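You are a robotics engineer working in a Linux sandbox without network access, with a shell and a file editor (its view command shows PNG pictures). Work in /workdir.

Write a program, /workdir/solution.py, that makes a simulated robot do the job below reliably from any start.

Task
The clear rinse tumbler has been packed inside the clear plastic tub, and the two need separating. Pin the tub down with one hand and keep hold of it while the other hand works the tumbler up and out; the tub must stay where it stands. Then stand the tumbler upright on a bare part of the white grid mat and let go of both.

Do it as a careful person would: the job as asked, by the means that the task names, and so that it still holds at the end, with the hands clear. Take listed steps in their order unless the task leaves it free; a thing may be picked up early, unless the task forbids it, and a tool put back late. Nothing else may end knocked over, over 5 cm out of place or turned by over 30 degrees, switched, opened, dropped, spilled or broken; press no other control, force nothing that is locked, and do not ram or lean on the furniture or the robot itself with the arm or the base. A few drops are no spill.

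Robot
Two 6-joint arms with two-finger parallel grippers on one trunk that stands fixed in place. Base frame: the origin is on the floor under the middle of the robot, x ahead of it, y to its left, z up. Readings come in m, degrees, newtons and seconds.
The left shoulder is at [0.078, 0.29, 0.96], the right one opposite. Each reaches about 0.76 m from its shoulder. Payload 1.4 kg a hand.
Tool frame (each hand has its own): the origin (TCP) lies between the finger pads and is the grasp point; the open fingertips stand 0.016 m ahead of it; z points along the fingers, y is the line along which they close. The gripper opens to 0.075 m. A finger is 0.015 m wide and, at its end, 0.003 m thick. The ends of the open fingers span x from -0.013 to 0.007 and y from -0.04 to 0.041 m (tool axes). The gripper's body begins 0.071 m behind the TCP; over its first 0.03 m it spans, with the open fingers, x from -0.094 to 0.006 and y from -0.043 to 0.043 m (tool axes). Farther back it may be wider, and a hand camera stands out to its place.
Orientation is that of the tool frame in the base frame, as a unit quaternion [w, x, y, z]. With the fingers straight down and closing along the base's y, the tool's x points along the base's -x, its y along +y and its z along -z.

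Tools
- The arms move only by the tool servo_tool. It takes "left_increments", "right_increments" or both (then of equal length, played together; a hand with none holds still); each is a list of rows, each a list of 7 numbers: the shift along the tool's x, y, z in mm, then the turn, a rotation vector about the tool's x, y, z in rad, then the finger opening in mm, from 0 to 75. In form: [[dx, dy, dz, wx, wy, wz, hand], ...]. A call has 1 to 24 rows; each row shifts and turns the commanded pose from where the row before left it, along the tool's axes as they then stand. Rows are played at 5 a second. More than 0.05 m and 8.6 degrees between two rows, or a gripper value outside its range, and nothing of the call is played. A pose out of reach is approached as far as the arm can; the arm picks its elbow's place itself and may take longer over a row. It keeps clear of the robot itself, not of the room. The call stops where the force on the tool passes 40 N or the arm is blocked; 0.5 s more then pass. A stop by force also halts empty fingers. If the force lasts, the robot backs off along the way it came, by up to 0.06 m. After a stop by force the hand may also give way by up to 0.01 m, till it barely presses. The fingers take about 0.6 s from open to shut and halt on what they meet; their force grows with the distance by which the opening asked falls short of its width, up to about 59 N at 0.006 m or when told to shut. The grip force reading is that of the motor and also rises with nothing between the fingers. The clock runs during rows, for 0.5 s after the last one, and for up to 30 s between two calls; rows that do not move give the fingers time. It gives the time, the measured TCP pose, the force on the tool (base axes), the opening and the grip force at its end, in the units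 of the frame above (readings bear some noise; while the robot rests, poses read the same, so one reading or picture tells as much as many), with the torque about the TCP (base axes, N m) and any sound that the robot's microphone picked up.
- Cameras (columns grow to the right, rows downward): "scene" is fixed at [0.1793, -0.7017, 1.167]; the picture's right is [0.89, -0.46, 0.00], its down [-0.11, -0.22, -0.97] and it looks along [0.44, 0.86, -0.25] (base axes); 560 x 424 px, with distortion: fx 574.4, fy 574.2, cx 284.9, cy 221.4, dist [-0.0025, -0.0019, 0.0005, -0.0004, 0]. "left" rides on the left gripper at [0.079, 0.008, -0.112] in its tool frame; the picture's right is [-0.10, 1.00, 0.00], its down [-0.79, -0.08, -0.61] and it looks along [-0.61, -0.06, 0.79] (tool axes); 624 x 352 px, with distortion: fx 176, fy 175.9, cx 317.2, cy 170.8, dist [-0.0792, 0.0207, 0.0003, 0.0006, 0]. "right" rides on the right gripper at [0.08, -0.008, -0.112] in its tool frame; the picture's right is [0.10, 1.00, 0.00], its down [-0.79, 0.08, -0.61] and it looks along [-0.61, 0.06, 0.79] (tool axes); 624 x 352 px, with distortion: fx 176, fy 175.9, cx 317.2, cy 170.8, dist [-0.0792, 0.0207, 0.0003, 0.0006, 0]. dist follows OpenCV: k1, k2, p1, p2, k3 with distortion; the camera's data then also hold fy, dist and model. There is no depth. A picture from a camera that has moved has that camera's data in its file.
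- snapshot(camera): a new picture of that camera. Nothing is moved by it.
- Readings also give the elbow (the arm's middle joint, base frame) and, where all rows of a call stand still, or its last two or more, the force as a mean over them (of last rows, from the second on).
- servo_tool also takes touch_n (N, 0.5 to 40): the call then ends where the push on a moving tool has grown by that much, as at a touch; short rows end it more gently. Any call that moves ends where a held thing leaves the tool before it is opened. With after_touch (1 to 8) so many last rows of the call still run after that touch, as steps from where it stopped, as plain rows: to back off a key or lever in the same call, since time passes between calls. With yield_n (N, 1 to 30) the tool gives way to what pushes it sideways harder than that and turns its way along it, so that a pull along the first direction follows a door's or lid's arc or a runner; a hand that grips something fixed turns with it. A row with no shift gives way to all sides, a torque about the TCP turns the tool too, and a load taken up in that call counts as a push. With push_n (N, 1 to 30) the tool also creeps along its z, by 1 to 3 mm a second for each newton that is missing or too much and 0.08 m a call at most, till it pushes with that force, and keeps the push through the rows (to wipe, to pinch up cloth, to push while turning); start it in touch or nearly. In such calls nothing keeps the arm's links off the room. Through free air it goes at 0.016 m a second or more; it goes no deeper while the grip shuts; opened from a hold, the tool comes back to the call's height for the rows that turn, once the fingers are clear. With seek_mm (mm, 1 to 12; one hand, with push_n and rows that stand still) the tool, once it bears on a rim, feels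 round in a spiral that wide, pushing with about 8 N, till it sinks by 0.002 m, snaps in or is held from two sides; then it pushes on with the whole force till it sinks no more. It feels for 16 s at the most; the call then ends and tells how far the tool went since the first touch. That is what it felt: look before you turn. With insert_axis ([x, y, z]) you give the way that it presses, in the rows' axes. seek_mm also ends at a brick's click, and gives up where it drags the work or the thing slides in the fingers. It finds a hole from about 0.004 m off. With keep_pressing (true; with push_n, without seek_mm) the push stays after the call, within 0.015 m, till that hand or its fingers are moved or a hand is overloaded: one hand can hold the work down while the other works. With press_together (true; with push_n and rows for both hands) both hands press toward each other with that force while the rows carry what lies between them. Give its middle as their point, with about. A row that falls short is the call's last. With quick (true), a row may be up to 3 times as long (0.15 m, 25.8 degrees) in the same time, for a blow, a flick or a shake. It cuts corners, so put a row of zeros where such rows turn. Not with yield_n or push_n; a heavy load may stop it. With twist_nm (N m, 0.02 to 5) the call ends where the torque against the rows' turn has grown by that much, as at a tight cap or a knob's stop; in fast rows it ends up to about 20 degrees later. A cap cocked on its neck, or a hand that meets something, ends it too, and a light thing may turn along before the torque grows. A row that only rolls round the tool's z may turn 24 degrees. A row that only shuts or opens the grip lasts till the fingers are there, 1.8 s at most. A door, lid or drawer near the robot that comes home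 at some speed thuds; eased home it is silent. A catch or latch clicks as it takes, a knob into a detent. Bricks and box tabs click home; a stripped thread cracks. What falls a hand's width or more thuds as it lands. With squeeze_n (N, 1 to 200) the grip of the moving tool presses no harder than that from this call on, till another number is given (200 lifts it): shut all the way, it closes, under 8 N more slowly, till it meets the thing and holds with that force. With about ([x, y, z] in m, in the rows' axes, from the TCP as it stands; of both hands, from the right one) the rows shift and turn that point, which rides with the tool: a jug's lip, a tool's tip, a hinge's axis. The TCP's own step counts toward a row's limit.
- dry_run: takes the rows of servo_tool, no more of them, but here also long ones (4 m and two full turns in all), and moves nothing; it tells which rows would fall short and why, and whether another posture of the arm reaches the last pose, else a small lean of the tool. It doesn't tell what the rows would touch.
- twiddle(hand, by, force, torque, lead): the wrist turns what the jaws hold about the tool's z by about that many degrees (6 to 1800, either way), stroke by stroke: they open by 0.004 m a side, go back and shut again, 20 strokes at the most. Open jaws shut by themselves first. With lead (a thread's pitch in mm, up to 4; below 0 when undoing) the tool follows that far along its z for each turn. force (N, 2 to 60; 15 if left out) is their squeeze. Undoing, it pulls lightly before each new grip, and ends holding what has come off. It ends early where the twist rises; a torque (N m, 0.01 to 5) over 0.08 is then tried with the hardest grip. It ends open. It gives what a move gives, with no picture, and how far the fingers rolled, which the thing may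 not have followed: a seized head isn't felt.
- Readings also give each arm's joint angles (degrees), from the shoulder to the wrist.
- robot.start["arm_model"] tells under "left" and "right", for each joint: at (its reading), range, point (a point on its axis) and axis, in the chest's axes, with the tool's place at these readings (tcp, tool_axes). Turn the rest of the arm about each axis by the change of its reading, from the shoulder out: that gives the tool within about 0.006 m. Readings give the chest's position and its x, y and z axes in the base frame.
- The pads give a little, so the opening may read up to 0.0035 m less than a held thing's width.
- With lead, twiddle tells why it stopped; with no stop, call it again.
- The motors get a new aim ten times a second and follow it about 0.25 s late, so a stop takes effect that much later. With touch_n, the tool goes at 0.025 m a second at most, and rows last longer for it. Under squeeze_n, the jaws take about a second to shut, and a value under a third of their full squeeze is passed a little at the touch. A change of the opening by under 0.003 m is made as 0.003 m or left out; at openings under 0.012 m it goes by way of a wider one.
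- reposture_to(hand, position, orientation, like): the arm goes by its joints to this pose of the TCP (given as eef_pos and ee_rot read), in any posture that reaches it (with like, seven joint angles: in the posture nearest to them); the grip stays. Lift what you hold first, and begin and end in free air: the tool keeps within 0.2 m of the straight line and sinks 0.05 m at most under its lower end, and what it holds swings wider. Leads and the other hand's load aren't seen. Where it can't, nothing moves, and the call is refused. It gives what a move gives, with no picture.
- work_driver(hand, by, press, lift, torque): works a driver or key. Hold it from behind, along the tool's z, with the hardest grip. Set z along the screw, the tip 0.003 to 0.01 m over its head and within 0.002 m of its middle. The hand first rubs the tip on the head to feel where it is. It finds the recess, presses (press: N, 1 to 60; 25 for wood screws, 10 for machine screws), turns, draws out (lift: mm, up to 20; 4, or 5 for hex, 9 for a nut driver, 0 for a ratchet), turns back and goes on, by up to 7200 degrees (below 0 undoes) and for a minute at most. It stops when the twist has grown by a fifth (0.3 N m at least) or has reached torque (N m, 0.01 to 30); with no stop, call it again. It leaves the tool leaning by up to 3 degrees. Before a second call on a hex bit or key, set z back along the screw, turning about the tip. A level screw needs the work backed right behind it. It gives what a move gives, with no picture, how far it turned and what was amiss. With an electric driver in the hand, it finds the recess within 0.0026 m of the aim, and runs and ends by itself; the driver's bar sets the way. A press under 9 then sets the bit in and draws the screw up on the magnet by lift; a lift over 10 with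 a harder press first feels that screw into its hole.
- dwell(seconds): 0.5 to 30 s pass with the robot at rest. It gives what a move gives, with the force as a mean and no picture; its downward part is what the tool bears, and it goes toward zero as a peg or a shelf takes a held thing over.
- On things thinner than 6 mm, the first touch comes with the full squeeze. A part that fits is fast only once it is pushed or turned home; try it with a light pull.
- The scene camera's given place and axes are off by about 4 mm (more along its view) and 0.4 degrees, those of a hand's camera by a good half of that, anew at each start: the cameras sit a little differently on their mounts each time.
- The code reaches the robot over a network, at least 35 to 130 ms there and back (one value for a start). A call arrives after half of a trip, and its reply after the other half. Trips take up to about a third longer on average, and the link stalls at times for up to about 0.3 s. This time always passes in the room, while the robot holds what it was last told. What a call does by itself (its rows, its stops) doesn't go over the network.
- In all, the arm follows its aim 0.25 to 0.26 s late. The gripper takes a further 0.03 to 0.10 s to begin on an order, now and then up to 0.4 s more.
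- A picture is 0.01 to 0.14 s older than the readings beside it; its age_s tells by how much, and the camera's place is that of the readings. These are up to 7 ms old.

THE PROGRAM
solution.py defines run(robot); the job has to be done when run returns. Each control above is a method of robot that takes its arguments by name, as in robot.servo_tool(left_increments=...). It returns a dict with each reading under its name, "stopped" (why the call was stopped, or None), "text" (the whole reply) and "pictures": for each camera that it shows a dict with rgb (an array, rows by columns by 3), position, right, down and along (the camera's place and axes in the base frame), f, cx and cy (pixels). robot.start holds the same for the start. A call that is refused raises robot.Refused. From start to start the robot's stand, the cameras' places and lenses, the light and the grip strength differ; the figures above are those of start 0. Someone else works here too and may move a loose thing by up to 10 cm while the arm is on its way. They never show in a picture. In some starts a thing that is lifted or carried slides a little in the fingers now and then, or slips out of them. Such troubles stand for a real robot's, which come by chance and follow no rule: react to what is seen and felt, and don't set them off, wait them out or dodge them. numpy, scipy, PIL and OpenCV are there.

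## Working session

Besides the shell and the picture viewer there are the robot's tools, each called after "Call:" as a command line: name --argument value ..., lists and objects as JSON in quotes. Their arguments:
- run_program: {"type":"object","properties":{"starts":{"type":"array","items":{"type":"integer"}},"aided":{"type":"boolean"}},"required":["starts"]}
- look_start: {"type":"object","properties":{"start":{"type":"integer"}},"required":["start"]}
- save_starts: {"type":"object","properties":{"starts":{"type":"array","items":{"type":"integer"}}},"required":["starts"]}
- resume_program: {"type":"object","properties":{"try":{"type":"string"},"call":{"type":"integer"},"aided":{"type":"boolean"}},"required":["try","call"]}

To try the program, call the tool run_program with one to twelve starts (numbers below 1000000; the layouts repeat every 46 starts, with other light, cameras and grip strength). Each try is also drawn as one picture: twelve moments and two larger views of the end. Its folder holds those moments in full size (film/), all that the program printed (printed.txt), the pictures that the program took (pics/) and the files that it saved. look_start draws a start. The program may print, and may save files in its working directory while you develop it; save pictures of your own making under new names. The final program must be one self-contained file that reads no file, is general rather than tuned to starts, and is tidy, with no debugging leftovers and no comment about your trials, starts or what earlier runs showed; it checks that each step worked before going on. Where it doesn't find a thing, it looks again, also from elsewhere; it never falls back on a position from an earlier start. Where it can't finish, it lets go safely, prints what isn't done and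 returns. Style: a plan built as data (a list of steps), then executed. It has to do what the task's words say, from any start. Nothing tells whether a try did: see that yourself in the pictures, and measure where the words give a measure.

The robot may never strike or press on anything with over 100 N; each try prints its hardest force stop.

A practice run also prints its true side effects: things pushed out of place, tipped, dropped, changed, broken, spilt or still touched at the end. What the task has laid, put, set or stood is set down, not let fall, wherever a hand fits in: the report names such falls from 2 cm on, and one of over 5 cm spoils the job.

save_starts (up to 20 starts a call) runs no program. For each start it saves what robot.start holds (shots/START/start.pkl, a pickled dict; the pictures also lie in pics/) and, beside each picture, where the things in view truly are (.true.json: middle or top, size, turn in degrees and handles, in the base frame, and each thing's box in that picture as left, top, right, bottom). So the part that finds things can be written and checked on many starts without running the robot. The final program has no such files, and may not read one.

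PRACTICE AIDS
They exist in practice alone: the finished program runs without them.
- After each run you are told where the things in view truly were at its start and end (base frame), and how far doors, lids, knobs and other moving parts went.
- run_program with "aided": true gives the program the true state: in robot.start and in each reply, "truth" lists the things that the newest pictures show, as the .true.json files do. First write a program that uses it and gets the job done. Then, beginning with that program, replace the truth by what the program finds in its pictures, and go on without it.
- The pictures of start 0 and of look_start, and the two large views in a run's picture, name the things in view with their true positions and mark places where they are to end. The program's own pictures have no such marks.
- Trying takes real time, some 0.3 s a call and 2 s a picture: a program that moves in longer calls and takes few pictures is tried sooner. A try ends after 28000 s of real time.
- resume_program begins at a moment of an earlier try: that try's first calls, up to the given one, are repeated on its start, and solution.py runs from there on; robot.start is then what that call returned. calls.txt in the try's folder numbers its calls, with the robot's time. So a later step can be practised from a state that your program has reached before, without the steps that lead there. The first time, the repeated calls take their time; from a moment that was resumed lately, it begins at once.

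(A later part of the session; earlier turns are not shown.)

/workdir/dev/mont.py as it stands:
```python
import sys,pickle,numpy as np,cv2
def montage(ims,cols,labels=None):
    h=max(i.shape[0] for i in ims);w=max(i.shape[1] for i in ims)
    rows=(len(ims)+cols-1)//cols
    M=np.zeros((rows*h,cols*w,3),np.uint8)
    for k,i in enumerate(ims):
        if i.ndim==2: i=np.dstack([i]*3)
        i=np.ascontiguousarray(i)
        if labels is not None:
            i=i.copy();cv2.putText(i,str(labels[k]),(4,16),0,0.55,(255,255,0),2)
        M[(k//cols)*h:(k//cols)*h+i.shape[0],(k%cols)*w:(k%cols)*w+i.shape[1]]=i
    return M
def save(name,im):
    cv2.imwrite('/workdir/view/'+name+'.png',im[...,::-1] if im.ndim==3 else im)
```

View /workdir/view/m.png

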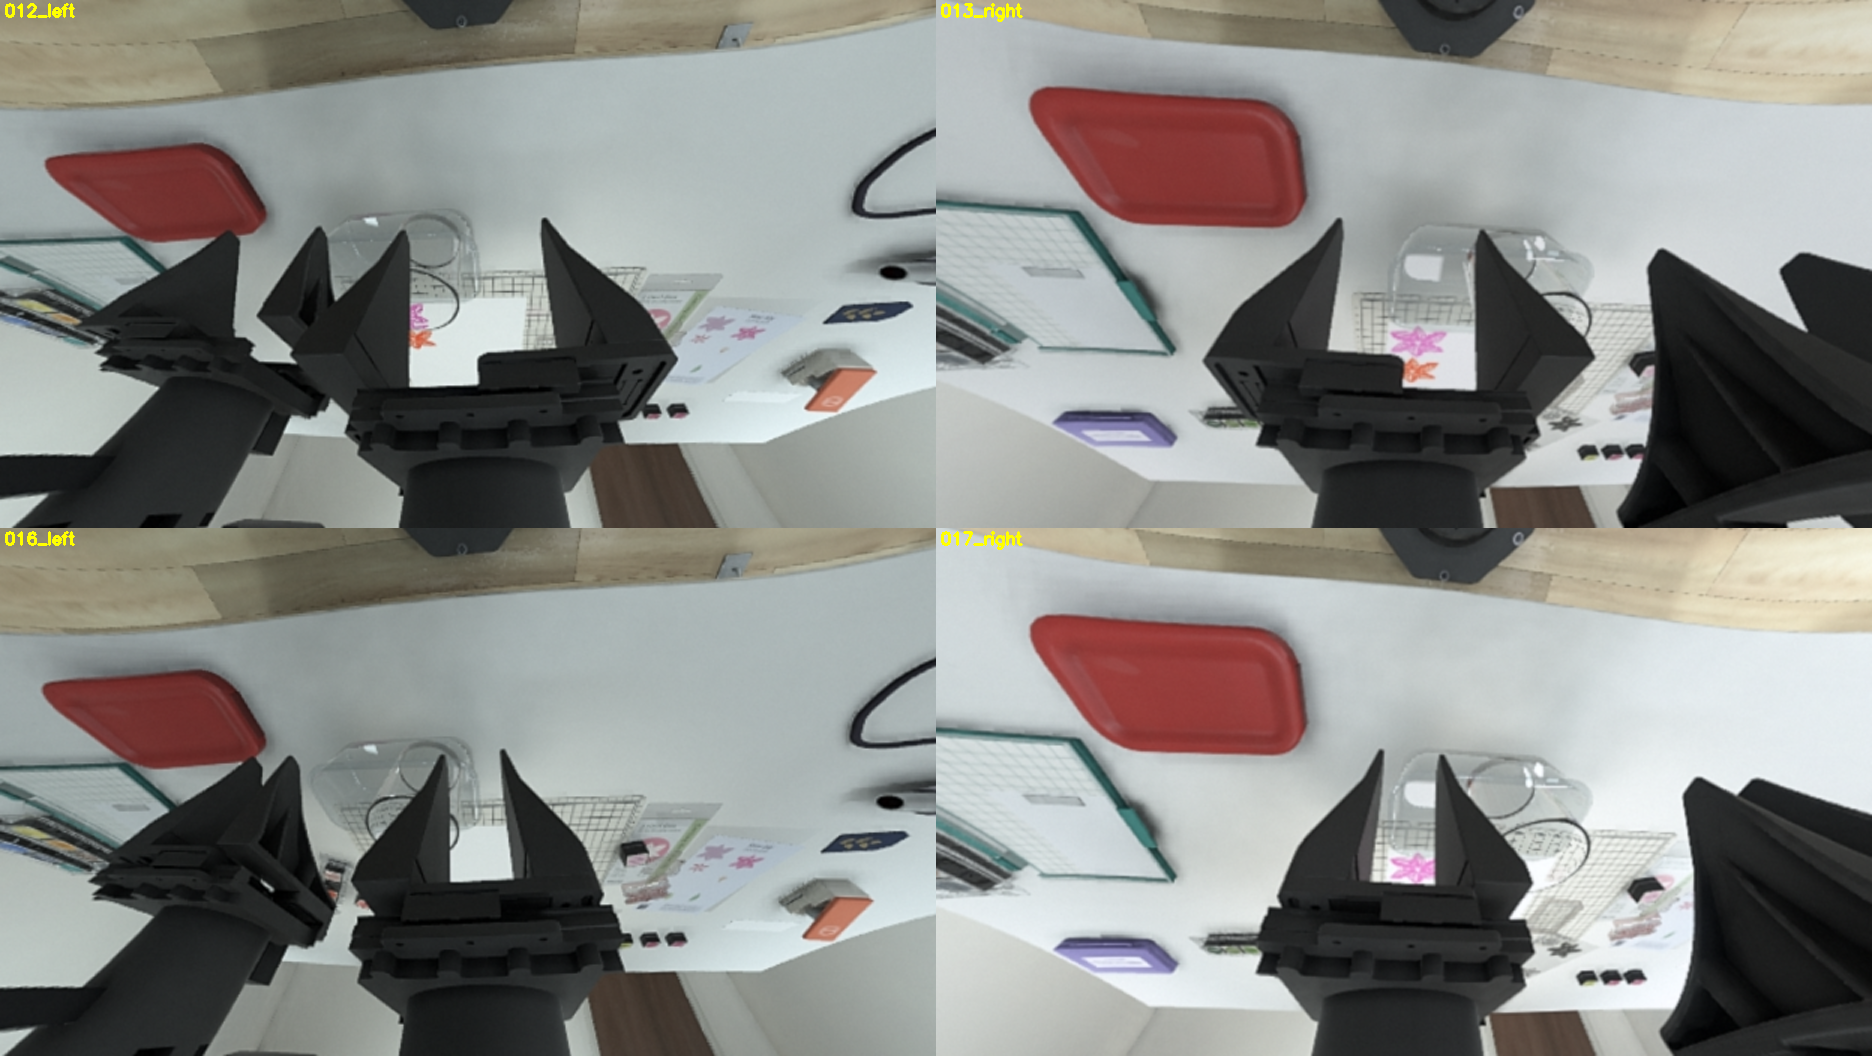

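```bash
cd /workdir; cat > dev/lib0.py <<'E'
import numpy as np, pickle, time
from scipy.spatial.transform import Rotation as Rot
np.set_printoptions(precision=4,suppress=True,linewidth=160)
DOWN=np.array([[-1.,0,0],[0,1,0],[0,0,-1]])
def q2R(q): return Rot.from_quat([q[1],q[2],q[3],q[0]]).as_matrix()
def rv(v): return Rot.from_rotvec(v).as_matrix()
def lg(R): return Rot.from_matrix(R).as_rotvec()
def ori(tilt,yaw=0,roll=0): return rv([0,0,np.radians(yaw)])@rv([np.radians(roll),0,0])@rv([0,-np.radians(tilt),0])@DOWN
LOG=[]
class Bot:
    def __init__(s,robot):
        s.r=robot;s.last=robot.start
        s.open={h:s.last[h+'_grip_width']*1000 for h in('left','right')};s.tg={}
    def pose(s,h): return np.array(s.last[h+'_eef_pos']),q2R(s.last[h+'_ee_rot'])
    def rows(s,h,p,R,n,op=None):
        p0,R0=s.pose(h); w=lg(R0.T@R)/n; out=[];Rc=R0
        if op is not None: s.open[h]=op
        s.open[h]=min(75,max(0,s.open[h]))
        for i in range(n):
            out.append([*(Rc.T@(p-p0)/n*1000),*w,s.open[h]]);Rc=Rc@rv(w)
        s.tg[h]=(np.array(p,float),R)
        return [[float(x) for x in r] for r in out]
    def go(s,tag='',step=0.03,hold=1,**kw):
        T={h:kw.pop(h) for h in('left','right') if h in kw}
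        n=1
        for h,t in T.items():
            p0,R0=s.pose(h)
            n=max(n,int(np.ceil(np.linalg.norm(t[0]-p0)/step)),int(np.ceil(np.linalg.norm(lg(R0.T@t[1]))/0.10)))
        a={h+'_increments':s.rows(h,np.array(t[0],float),t[1],n,t[2] if len(t)>2 else None)+[[0,0,0,0,0,0,s.open[h]]]*hold for h,t in T.items()}
        s.last=s.r.servo_tool(**a,**kw); s.show(tag,T); return s.last
    def rel(s,tag,h,d,op=None,**kw):
        p,R=s.pose(h);return s.go(tag,**{h:(p+np.array(d),R,op)},**kw)
    def show(s,tag,T=('left','right')):
        l=s.last
        print(f"[{tag}] t={l['time']} stopped={l['stopped']}",[(k,l[k]) for k in l if not(k.startswith(('left_','right_','chest','left joints','right joints')) or k in('time','stopped','text','truth','pictures'))])
        for h in('left','right'):
            p,R=s.pose(h);tg=s.tg.get(h,(p,R))
            print('   ',h[0],p,'e',np.round((p-tg[0])*1000,1),np.round(np.degrees(lg(R@tg[1].T)),1),'F',l[h+'_force'],'w',l[h+'_grip_width'],'g',l[h+'_grasp_force'])
        LOG.append((tag,l))
    def snap(s,cs,tag=''):
        for c in cs.split():
            r=s.r.snapshot(camera=c);LOG.append((tag+':'+c,r))
        if 'truth' in r:
            print('      truth',[(t['name'][:3],t['centre'],t['yaw'],t['tilt']) for t in r['truth'] if t['name'] in('brush glass','box for scraps')])
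        return r
def dump(): pickle.dump(LOG,open('log.pkl','wb'))
def thing(r,n): return [t for t in r['truth'] if t['name']==n][0]
E
cat > dev/e2.py <<'E'
def run(robot):
    b=Bot(robot);A=np.array
    g=np.array(thing(robot.start,'brush glass')['centre']);t=np.array(thing(robot.start,'box for scraps')['centre'])
    try:
        R=ori(25)
        L=A([g[0],g[1]+0.038,0]);T=A([t[0],t[1]-0.077,0])
        z=lambda v:A([0,0,v])
        b.go('a',left=(L+[0,0.06,0.97],R,30),right=(T+[0,-0.02,0.93],R,30))
        b.snap('left right scene')
        b.go('b',left=(L+z(0.90),R),right=(T+z(0.86),R))
        b.go('b',left=(L+z(0.90),R),right=(T+z(0.86),R))
        b.go('b',left=(L+z(0.90),R),right=(T+z(0.86),R))
        b.snap('left right scene')
        b.go('c',right=(T+z(0.808),R),step=0.012)
        b.snap('left right scene')
        b.rel('pinch','right',[0,0,0],0,hold=5,squeeze_n=25)
        b.snap('left right scene')
        b.rel('press','right',[0,0,-0.005],hold=3)
        b.go('d',left=(L+z(0.842),R),step=0.012)
        b.snap('left right scene')
        b.rel('pinch','left',[0,0,0],0,hold=5,squeeze_n=30)
        b.snap('left right scene')
        for k in range(4):
            b.rel('lift','left',[0,0,0.008],step=0.004,hold=2)
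            b.snap('scene')
        b.go('lift',left=(L+z(0.93),R),step=0.01,hold=2)
        b.snap('left right scene')
        S=A([t[0]+0.125,t[1]+0.205+0.038,0])
        b.go('carry',left=(S+z(0.93),R),step=0.02)
        b.snap('left right scene')
        b.go('low',left=(S+z(0.86),R),step=0.02)
        b.snap('left right scene')
        b.go('set',left=(S+z(0.82),R),step=0.004,touch_n=4)
        b.snap('left right scene')
        b.rel('open','left',[0,0,0],25,hold=4)
        b.snap('left right scene')
        b.rel('up','left',[0,0,0.07],step=0.015)
        b.rel('open','right',[0,0,0],25,hold=4)
        b.rel('up','right',[0,0,0.07],step=0.015)
        b.snap('left right scene')
    finally: dump()
E
cat dev/lib0.py dev/e2.py > solution.py
```

```text
(no output)
```

Call:
run_program --starts '[14]' --aided true

```text
start 14: the program ran to its end; ended at 39 s after 61 calls; force stops 0; side effects: none; picture: runs/005_start14/film.png
truly, at the start (base frame, m): box for scraps middle [0.445, -0.03, 0.79], turned 90.0 degrees; brush glass middle [0.445, -0.005, 0.811], turned 90.0 degrees; grid mat middle [0.654, 0.05, 0.761], turned 90.0 degrees; lid middle [0.37, -0.27, 0.773], turned 90.0 degrees; lid of the pale pink ink cube middle [0.603, 0.26, 0.778], turned 102.0 degrees; pale pink ink cube middle [0.603, 0.26, 0.772], turned 102.0 degrees; lid of the blush ink cube middle [0.646, -0.206, 0.776], turned 60.0 degrees; blush ink cube middle [0.646, -0.206, 0.77], turned 60.0 degrees; sealed pack of lily dies middle [0.613, 0.297, 0.762], turned 86.0 degrees; bar magnet middle [0.492, -0.461, 0.769], turned 90.0 degrees
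truly, at the end (base frame, m): box for scraps middle [0.448, -0.022, 0.79], turned 90.0 degrees; brush glass middle [0.566, 0.178, 0.808], turned 94.0 degrees; grid mat middle [0.654, 0.05, 0.761], turned 90.0 degrees; lid of the pale pink ink cube middle [0.603, 0.26, 0.778], turned 102.0 degrees; pale pink ink cube middle [0.603, 0.26, 0.772], turned 102.0 degrees; sealed pack of lily dies middle [0.613, 0.297, 0.762], turned 86.0 degrees; oblong acrylic block middle [0.688, 0.152, 0.767], turned 83.0 degrees; lid middle [0.37, -0.27, 0.773], turned 90.0 degrees; solid lily stamp middle [0.654, 0.328, 0.763], turned 22.0 degrees; lily shading stamp middle [0.721, 0.32, 0.775], turned -66.0 degrees; square acrylic block middle [0.721, 0.32, 0.768], turned 114.0 degrees; lid of the blush ink cube middle [0.646, -0.206, 0.776], turned 60.0 degrees; blush ink cube middle [0.646, -0.206, 0.77], turned 60.0 degrees; long border stamp middle [0.762, 0.206, 0.765], turned 62.0 degrees; bud cluster stamp middle [0.782, 0.193, 0.764], turned 62.0 degrees; short border stamp middle [0.78, 0.162, 0.764], turned 152.0 degrees
truly, parts that move: lid of the clear case of red inks turns from 0 (shut) to 150 (open) degrees: -0 at the start, -0 to -0 on the way, -0 at the end
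48, -0.023, 0.793], 90.0, 3), ('bru', [0.448, 0.014, 0.886], 95.0, 3)]
[carry] t=28.4 stopped=None []
    l [0.5697 0.2103 0.937 ] e [-0.3 -2.7  7. ] [-0.9 -0.5  0.3] F [-7.6, 1.6, -4.9] w 0.0054 g 30.3
    r [ 0.45   -0.0923  0.8151] e [ 2.3 13.1  7.7] [ 2.9 -0.7  0.5] F [-0.8, -0.4, 3.0] w 0.0068 g 32.1
      truth [('box', [0.448, -0.023, 0.793], 90.0, 3), ('bru', [0.574, 0.176, 0.904], 94.0, 2)]
[low] t=30.1 stopped=None []
    l [0.5697 0.2117 0.8638] e [-0.3 -1.3  3.8] [-0.4  0.4 -0.3] F [0.6, 0.0, -1.4] w 0.0054 g 30.2
    r [ 0.4501 -0.0925  0.815 ] e [ 2.4 12.9  7.6] [ 2.9 -0.7  0.5] F [-2.0, 0.6, 4.4] w 0.0068 g 32.2
      truth [('box', [0.448, -0.024, 0.793], 90.0, 3), ('bru', [0.573, 0.177, 0.83], 94.0, 2)]
[set] t=31.1 stopped=stopped in row 2 (left hand): the force on the tool changed by as much as was asked; the commanded pose now lies on the row's line, as far along as the tool got [('stopped in row 2 (left hand)', "the force on the tool changed by as much as was asked; the commanded pose now lies on the row's line, as far along as the tool got")]
    l [0.565  0.2131 0.8603] e [-5.   0.1 40.3] [ 0.1  1.5 -0.1] F [5.2, -0.4, -1.8] w 0.0054 g 30.0
    r [ 0.4505 -0.0892  0.8163] e [ 2.8 16.2  8.9] [ 3.7 -0.9  0.8] F [-1.5, 0.2, -0.2] w 0.0065 g 31.7
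      truth [('box', [0.449, -0.021, 0.793], 90.0, 3), ('bru', [0.568, 0.179, 0.826], 94.0, 2)]
[open] t=33.0 stopped=None []
    l [0.5663 0.2128 0.8598] e [ 1.3 -0.3 -0.5] [-0.1 -0.2 -0.1] F [2.1, 0.0, 0.2] w 0.0252 g 0.1
    r [ 0.4506 -0.0893  0.8163] e [ 2.9 16.1  8.9] [ 3.7 -0.9  0.8] F [-0.7, -0.4, 0.1] w 0.0065 g 31.6
      truth [('box', [0.449, -0.021, 0.793], 90.0, 3), ('bru', [0.566, 0.178, 0.808], 94.0, 0)]
[up] t=34.9 stopped=None []
    l [0.5671 0.2129 0.9267] e [ 0.8  0.1 -3.1] [-0.2 -0.4  0.1] F [-1.3, 0.6, -1.8] w 0.0252 g 0.1
    r [ 0.4506 -0.0893  0.8163] e [ 2.9 16.1  8.9] [ 3.7 -1.   0.7] F [-0.5, 0.7, -0.5] w 0.0065 g 32.0
[open] t=36.6 stopped=None []
    l [0.5672 0.2129 0.9269] e [ 0.9  0.1 -2.9] [-0.2 -0.4  0.1] F [-1.5, 0.0, -2.3] w 0.0252 g 0.2
    r [ 0.4498 -0.0909  0.816 ] e [-0.8 -1.6 -0.3] [-0.5  0.4 -0.1] F [-0.8, 0.0, 0.9] w 0.0245 g 0.0
[up] t=38.4 stopped=None []
    l [0.5673 0.2129 0.927 ] e [ 1.   0.1 -2.8] [-0.2 -0.4  0.1] F [-1.5, -0.7, -2.8] w 0.0252 g 0.0
    r [ 0.4475 -0.0922  0.8763] e [-2.3 -1.3 -9.7] [-0.6  0.8  0. ] F [0.8, 0.8, -2.4] w 0.0245 g 0.1
      truth [('box', [0.448, -0.022, 0.79], 90.0, 0), ('bru', [0.566, 0.178, 0.808], 94.0, 0)]
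```

```bash
cd /workdir; head -n 52 runs/005_start14/printed.txt | cut -c1-150; ls runs/005_start14/pics/*.png | xargs -n1 basename | tr '\n' ' '
python3 -c "
import sys;sys.path.insert(0,'dev')
from mont import *
P=['002_left','003_right','008_left','009_right','021_left','022_right']
ims=[cv2.resize(cv2.imread(f'runs/005_start14/pics/{p}.png')[...,::-1],None,fx=1.5,fy=1.5,interpolation=cv2.INTER_CUBIC) for p in P]
save('m',montage(ims,2,P))
"
```

```text
[a] t=1.9 stopped=None []
    l [0.4436 0.0948 0.9724] e [-1.4  1.8  2.4] [-0.4  0.4  0.3] F [-4.8, 2.9, -1.9] w 0.0295 g 0.0
    r [ 0.4417 -0.126   0.9357] e [-3.3  1.   5.7] [ 0.7 -0.2  0.1] F [-1.1, -0.1, 1.0] w 0.0302 g 0.0
      truth [('box', [0.445, -0.03, 0.79], 90.0, 0), ('bru', [0.445, -0.005, 0.811], 90.0, 0)]
[b] t=3.6 stopped=None []
    l [0.4458 0.0319 0.9044] e [ 0.8 -1.1  4.4] [-0.1 -0.4 -0.5] F [0.5, 1.2, 1.6] w 0.0295 g 0.0
    r [ 0.4486 -0.1082  0.86  ] e [ 3.6 -1.2  0. ] [-0.1 -0.2 -0.1] F [0.7, 0.0, 0.9] w 0.0302 g 0.1
[b] t=4.6 stopped=None []
    l [0.4463 0.0325 0.8999] e [ 1.3 -0.5 -0.1] [ 0.  -0.3 -0.1] F [-1.0, 1.9, 1.6] w 0.0295 g 0.0
    r [ 0.4448 -0.1074  0.8571] e [-0.2 -0.4 -2.9] [-0.3  0.2 -0.1] F [-0.5, -1.0, 2.1] w 0.0302 g 0.1
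[b] t=5.5 stopped=None []
    l [0.4458 0.0329 0.8992] e [ 0.8 -0.1 -0.8] [ 0.1 -0.2 -0.1] F [1.2, 0.1, 1.2] w 0.0295 g 0.0
    r [ 0.4449 -0.1075  0.8575] e [-0.1 -0.5 -2.5] [-0.3  0.2 -0.1] F [1.2, -0.1, -0.4] w 0.0302 g 0.0
      truth [('box', [0.445, -0.03, 0.79], 90.0, 0), ('bru', [0.445, -0.005, 0.811], 90.0, 0)]
[c] t=7.4 stopped=None []
    l [0.4457 0.0329 0.899 ] e [ 0.7 -0.1 -1. ] [ 0.2 -0.2  0. ] F [0.7, -0.2, 1.4] w 0.0295 g 0.1
    r [ 0.4479 -0.1062  0.8147] e [2.9 0.8 6.7] [ 0.2 -0.4 -0.2] F [-1.3, -0.5, 2.1] w 0.0302 g 0.0
      truth [('box', [0.445, -0.03, 0.79], 90.0, 0), ('bru', [0.445, -0.005, 0.811], 90.0, 0)]
[pinch] t=10.3 stopped=None []
    l [0.4456 0.033  0.8988] e [ 0.6  0.  -1.2] [ 0.2 -0.2  0. ] F [0.7, -1.0, 0.7] w 0.0295 g 0.1
    r [ 0.4477 -0.1054  0.8124] e [-0.2  0.8 -2.3] [ 0.6 -0.   0.5] F [0.4, 0.7, 2.5] w 0.0079 g 38.9
      truth [('box', [0.447, -0.038, 0.79], 89.0, 0), ('bru', [0.447, -0.013, 0.813], 89.0, 0)]
[press] t=11.7 stopped=None []
    l [0.4456 0.033  0.8987] e [ 0.6  0.  -1.3] [ 0.2 -0.2  0. ] F [1.1, -1.0, 1.2] w 0.0295 g 0.0
    r [ 0.4475 -0.1051  0.8119] e [-0.2  0.3  4.5] [0.1 0.  0. ] F [-0.1, -0.4, 3.2] w 0.0079 g 39.1
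[d] t=13.5 stopped=None []
    l [0.4454 0.0327 0.8441] e [ 0.4 -0.3  2.1] [ 0.2 -0.1  0.2] F [-0.1, 0.3, 2.2] w 0.0295 g 0.1
    r [ 0.4475 -0.105   0.8119] e [-0.2  0.4  4.5] [ 0.1 -0.1  0. ] F [0.1, 0.6, 3.3] w 0.0079 g 38.6
      truth [('box', [0.447, -0.037, 0.79], 89.0, 0), ('bru', [0.447, -0.007, 0.814], 89.0, 8)]
[pinch] t=16.4 stopped=None []
    l [0.4463 0.0221 0.8493] e [  0.9 -10.6   5.2] [-1.9 -0.5 -2.5] F [-1.2, 0.9, 3.4] w 0.0058 g 31.9
    r [ 0.4501 -0.1016  0.8121] e [2.4 3.8 4.7] [ 0.8 -0.6  0.6] F [0.3, -1.0, 2.6] w 0.0076 g 37.6
      truth [('box', [0.449, -0.034, 0.79], 90.0, 0), ('bru', [0.449, -0.008, 0.816], 91.0, 2)]
[lift] t=18.0 stopped=None []
    l [0.4457 0.0222 0.8503] e [-0.6  0.1 -7. ] [-0.2  0.1  0.7] F [-1.9, 0.6, 0.8] w 0.0054 g 31.5
    r [ 0.4501 -0.1016  0.812 ] e [2.4 3.8 4.6] [ 0.8 -0.6  0.6] F [0.1, -0.6, 3.3] w 0.0076 g 37.7
      truth [('box', [0.449, -0.034, 0.79], 90.0, 0), ('bru', [0.449, -0.008, 0.817], 91.0, 2)]
[lift] t=19.6 stopped=None []
    l [0.4447 0.0235 0.8518] e [-1.   1.3 -6.5] [0.4 0.5 0.5] F [-3.5, 3.7, -2.5] w 0.0054 g 31.1
    r [ 0.4495 -0.1005  0.8122] e [1.8 4.9 4.8] [ 1.  -0.5  0.8] F [-0.9, -1.6, 2.8] w 0.0076 g 37.2
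      truth [('box', [0.448, -0.032, 0.79], 90.0, 0), ('bru', [0.448, -0.006, 0.817], 92.0, 2)]
[lift] t=21.2 stopped=None []
    l [0.4433 0.0257 0.8536] e [-1.4  2.2 -6.2] [0.5 0.5 0.5] F [-3.5, 2.3, -3.5] w 0.0054 g 31.4
    r [ 0.4483 -0.0987  0.812 ] e [0.6 6.7 4.6] [ 1.6 -0.3  0.9] F [-0.6, 0.0, 2.6] w 0.0076 g 37.4
      truth [('box', [0.446, -0.029, 0.791], 90.0, 1), ('bru', [0.447, -0.004, 0.818], 93.0, 1)]
[lift] t=22.8 stopped=None []
    l [0.4413 0.0294 0.8571] e [-2.   3.7 -4.5] [1.1 0.7 0.5] F [-4.3, 3.0, -6.2] w 0.0054 g 31.4
    r [ 0.4465 -0.0942  0.8117] e [-1.2 11.2  4.3] [2.5 0.1 1.3] F [-1.3, 0.3, 2.5] w 0.0076 g 37.3
      truth [('box', [0.444, -0.025, 0.792], 90.0, 2), ('bru', [0.445, 0.001, 0.821], 93.0, 2)]
[lift] t=25.4 stopped=None []
    l [0.4425 0.0408 0.9244] e [-2.5  7.8 -5.6] [2.3 1.5 0.9] F [0.3, -0.5, -3.5] w 0.0054 g 30.2
    r [ 0.4498 -0.0921  0.8152] e [ 2.1 13.3  7.8] [ 3.  -0.6  0.7] F [-1.1, 0.2, 4.7] w 0.0068 g 31.6
000_left.png 000_right.png 000_scene.png 002_left.png 003_right.png 004_scene.png 008_left.png 009_right.png 010_scene.png 012_left.png 013_right.png 014_scene.png 016_left.png 017_right.png 018_scene.png 021_left.png 022_right.png 023_scene.png 025_left.png 026_right.png 027_scene.png 029_scene.png 031_scene.png 033_scene.png 035_scene.png 037_left.png 038_right.png 039_scene.png 041_left.png 042_right.png 043_scene.png 045_left.png 046_right.png 047_scene.png 049_left.png 050_right.png 051_scene.png 053_left.png 054_right.png 055_scene.png 060_left.png 061_right.png 062_scene.png 
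```

View /workdir/runs/005_start14/film.png

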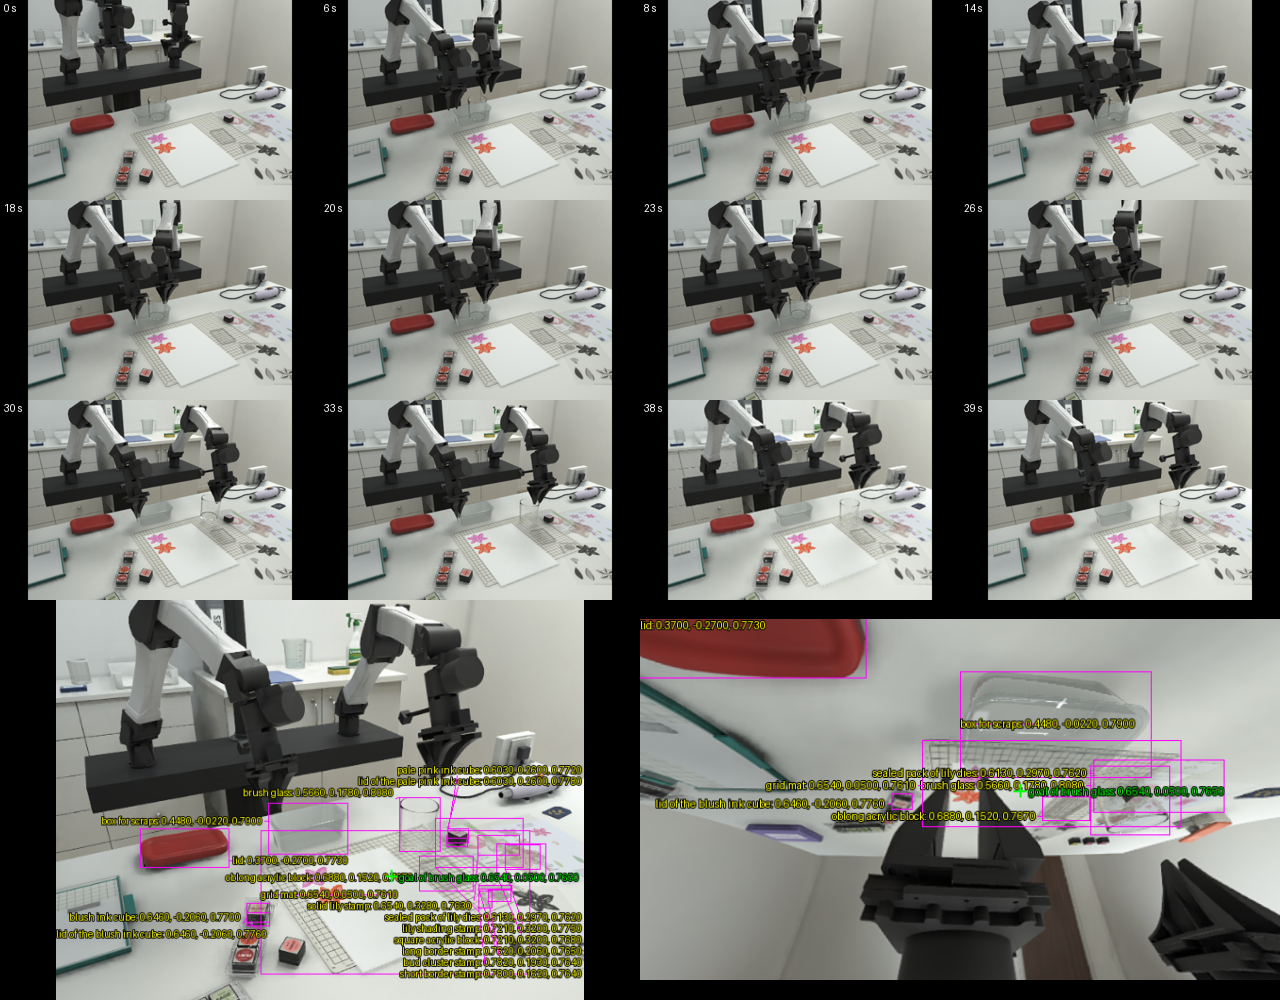

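View /workdir/view/m.png

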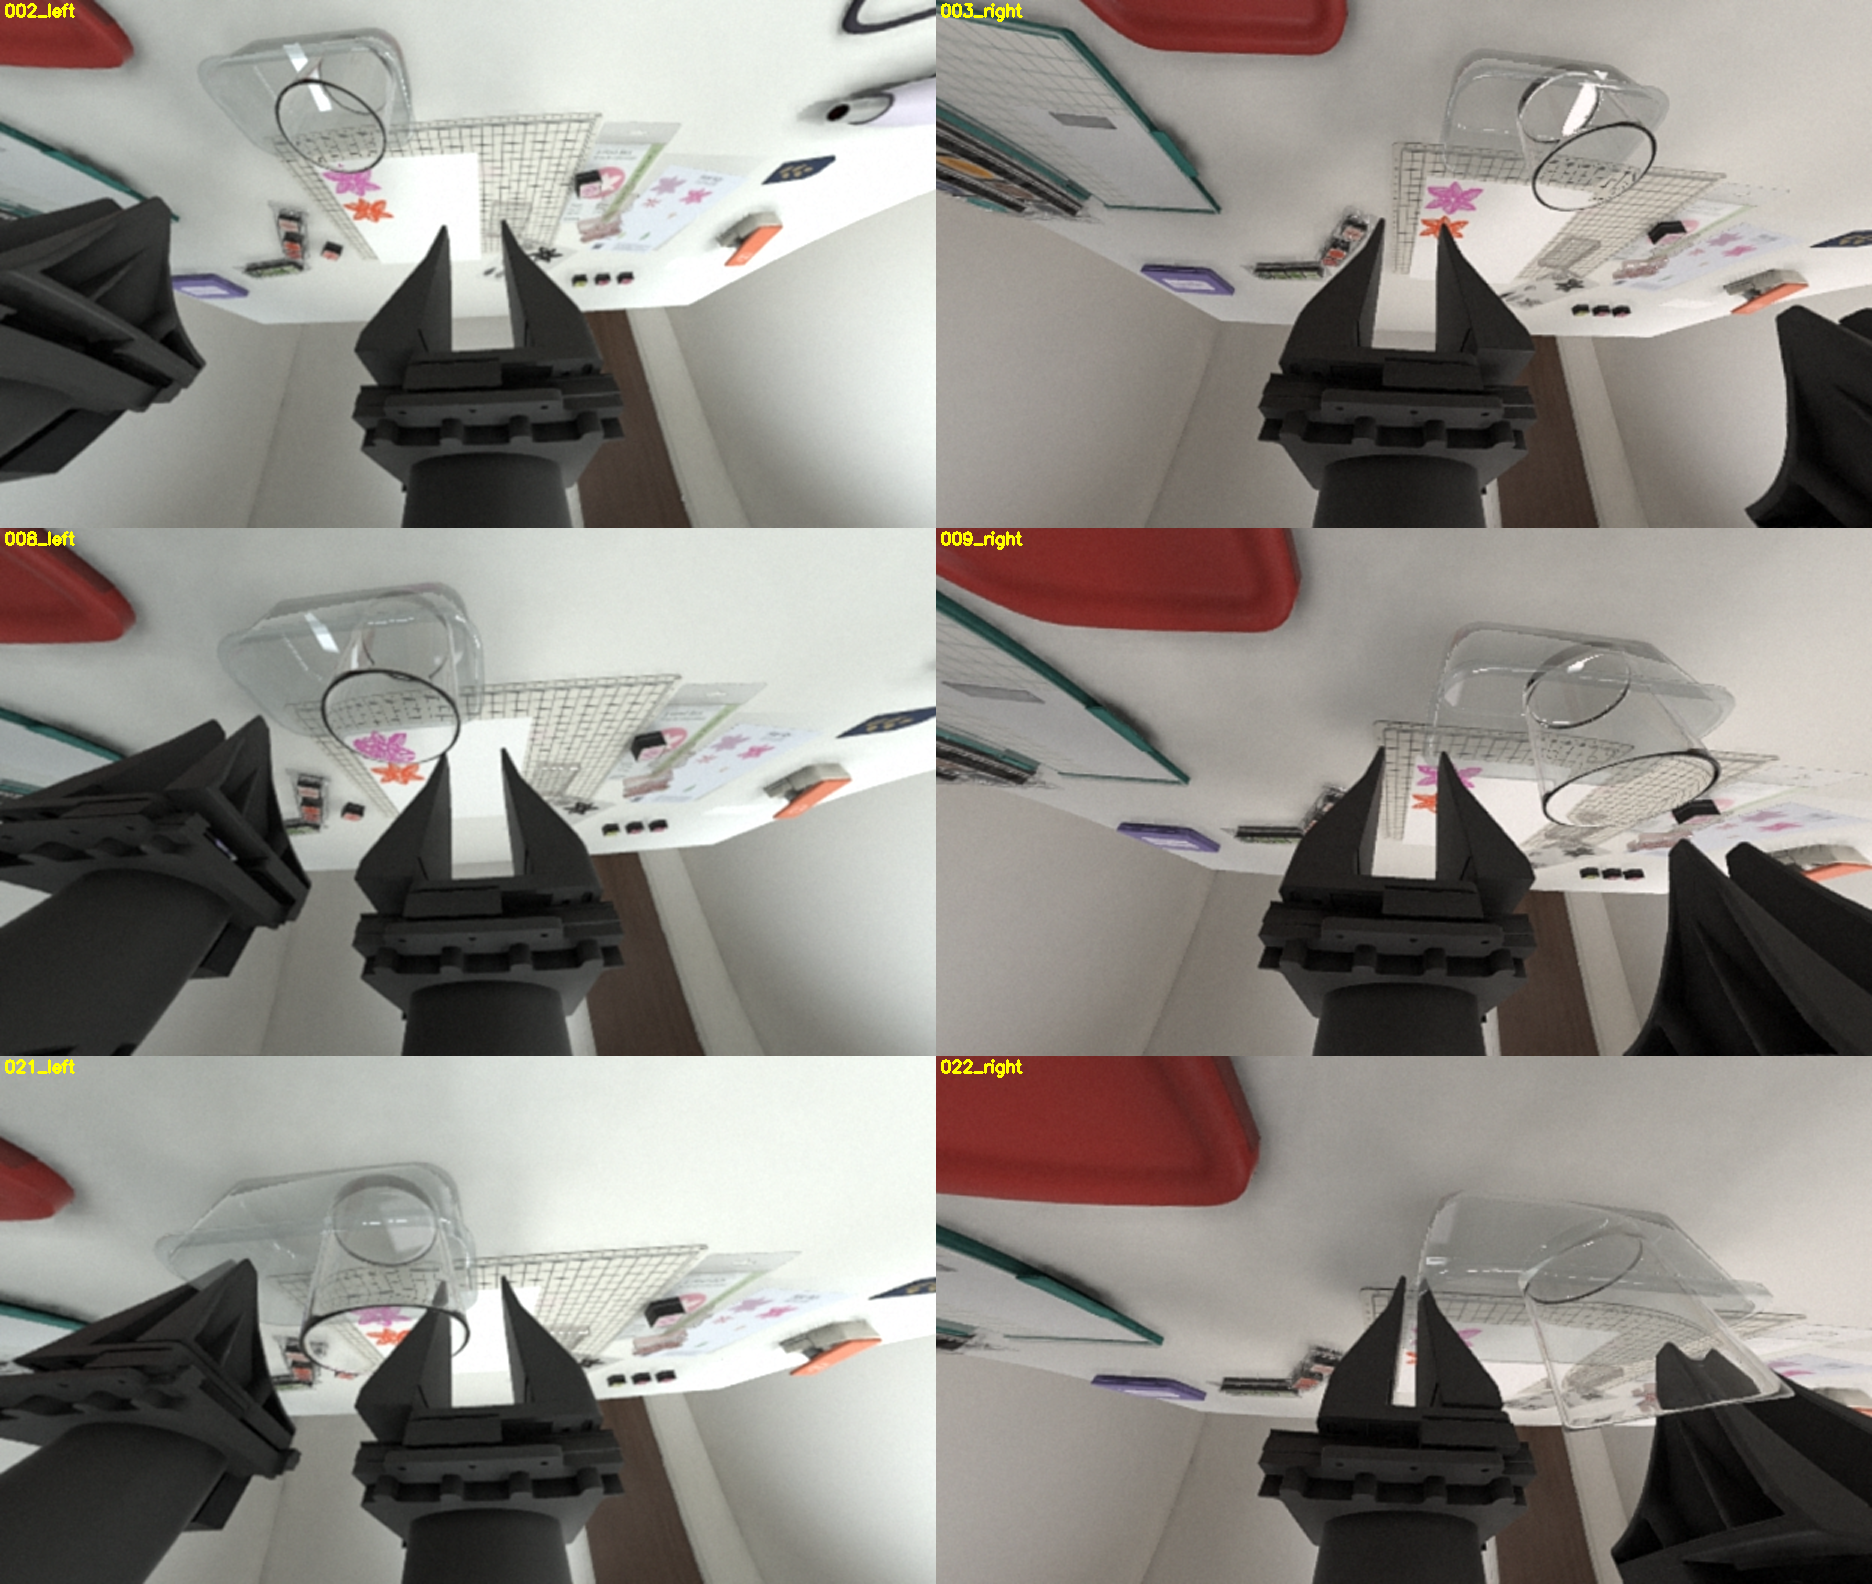

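```bash
cd /workdir; cat > dev/e3.py <<'E'
def run(robot):
    b=Bot(robot);A=np.array
    g=np.array(thing(robot.start,'brush glass')['centre']);t=np.array(thing(robot.start,'box for scraps')['centre'])
    try:
        R=ori(25)
        L=A([g[0],g[1]+0.034,0]);T=A([t[0],t[1]-0.077,0])
        z=lambda v:A([0,0,v])
        b.go('a',left=(L+[0,0.03,0.95],R,40),right=(T+[0,-0.04,0.93],R,30))
        b.snap('left right scene')
        b.go('b',left=(L+z(0.90),R))
        b.go('b',left=(L+z(0.90),R))
        b.snap('left')
        b.go('d',left=(L+z(0.845),R),step=0.012)
        b.snap('left right')
        b.rel('pinch','left',[0,0,0],0,hold=5,squeeze_n=30)
        b.snap('left right')
        for k in range(5):
            b.rel('lift','left',[0,0,0.010],step=0.005,hold=2)
            b.snap('right')
        b.rel('lift','left',[0,0,0.05],step=0.01,hold=2)
        b.snap('left right scene')
    finally: dump()
E
cat dev/lib0.py dev/e3.py > solution.py
```

```text
(no output)
```

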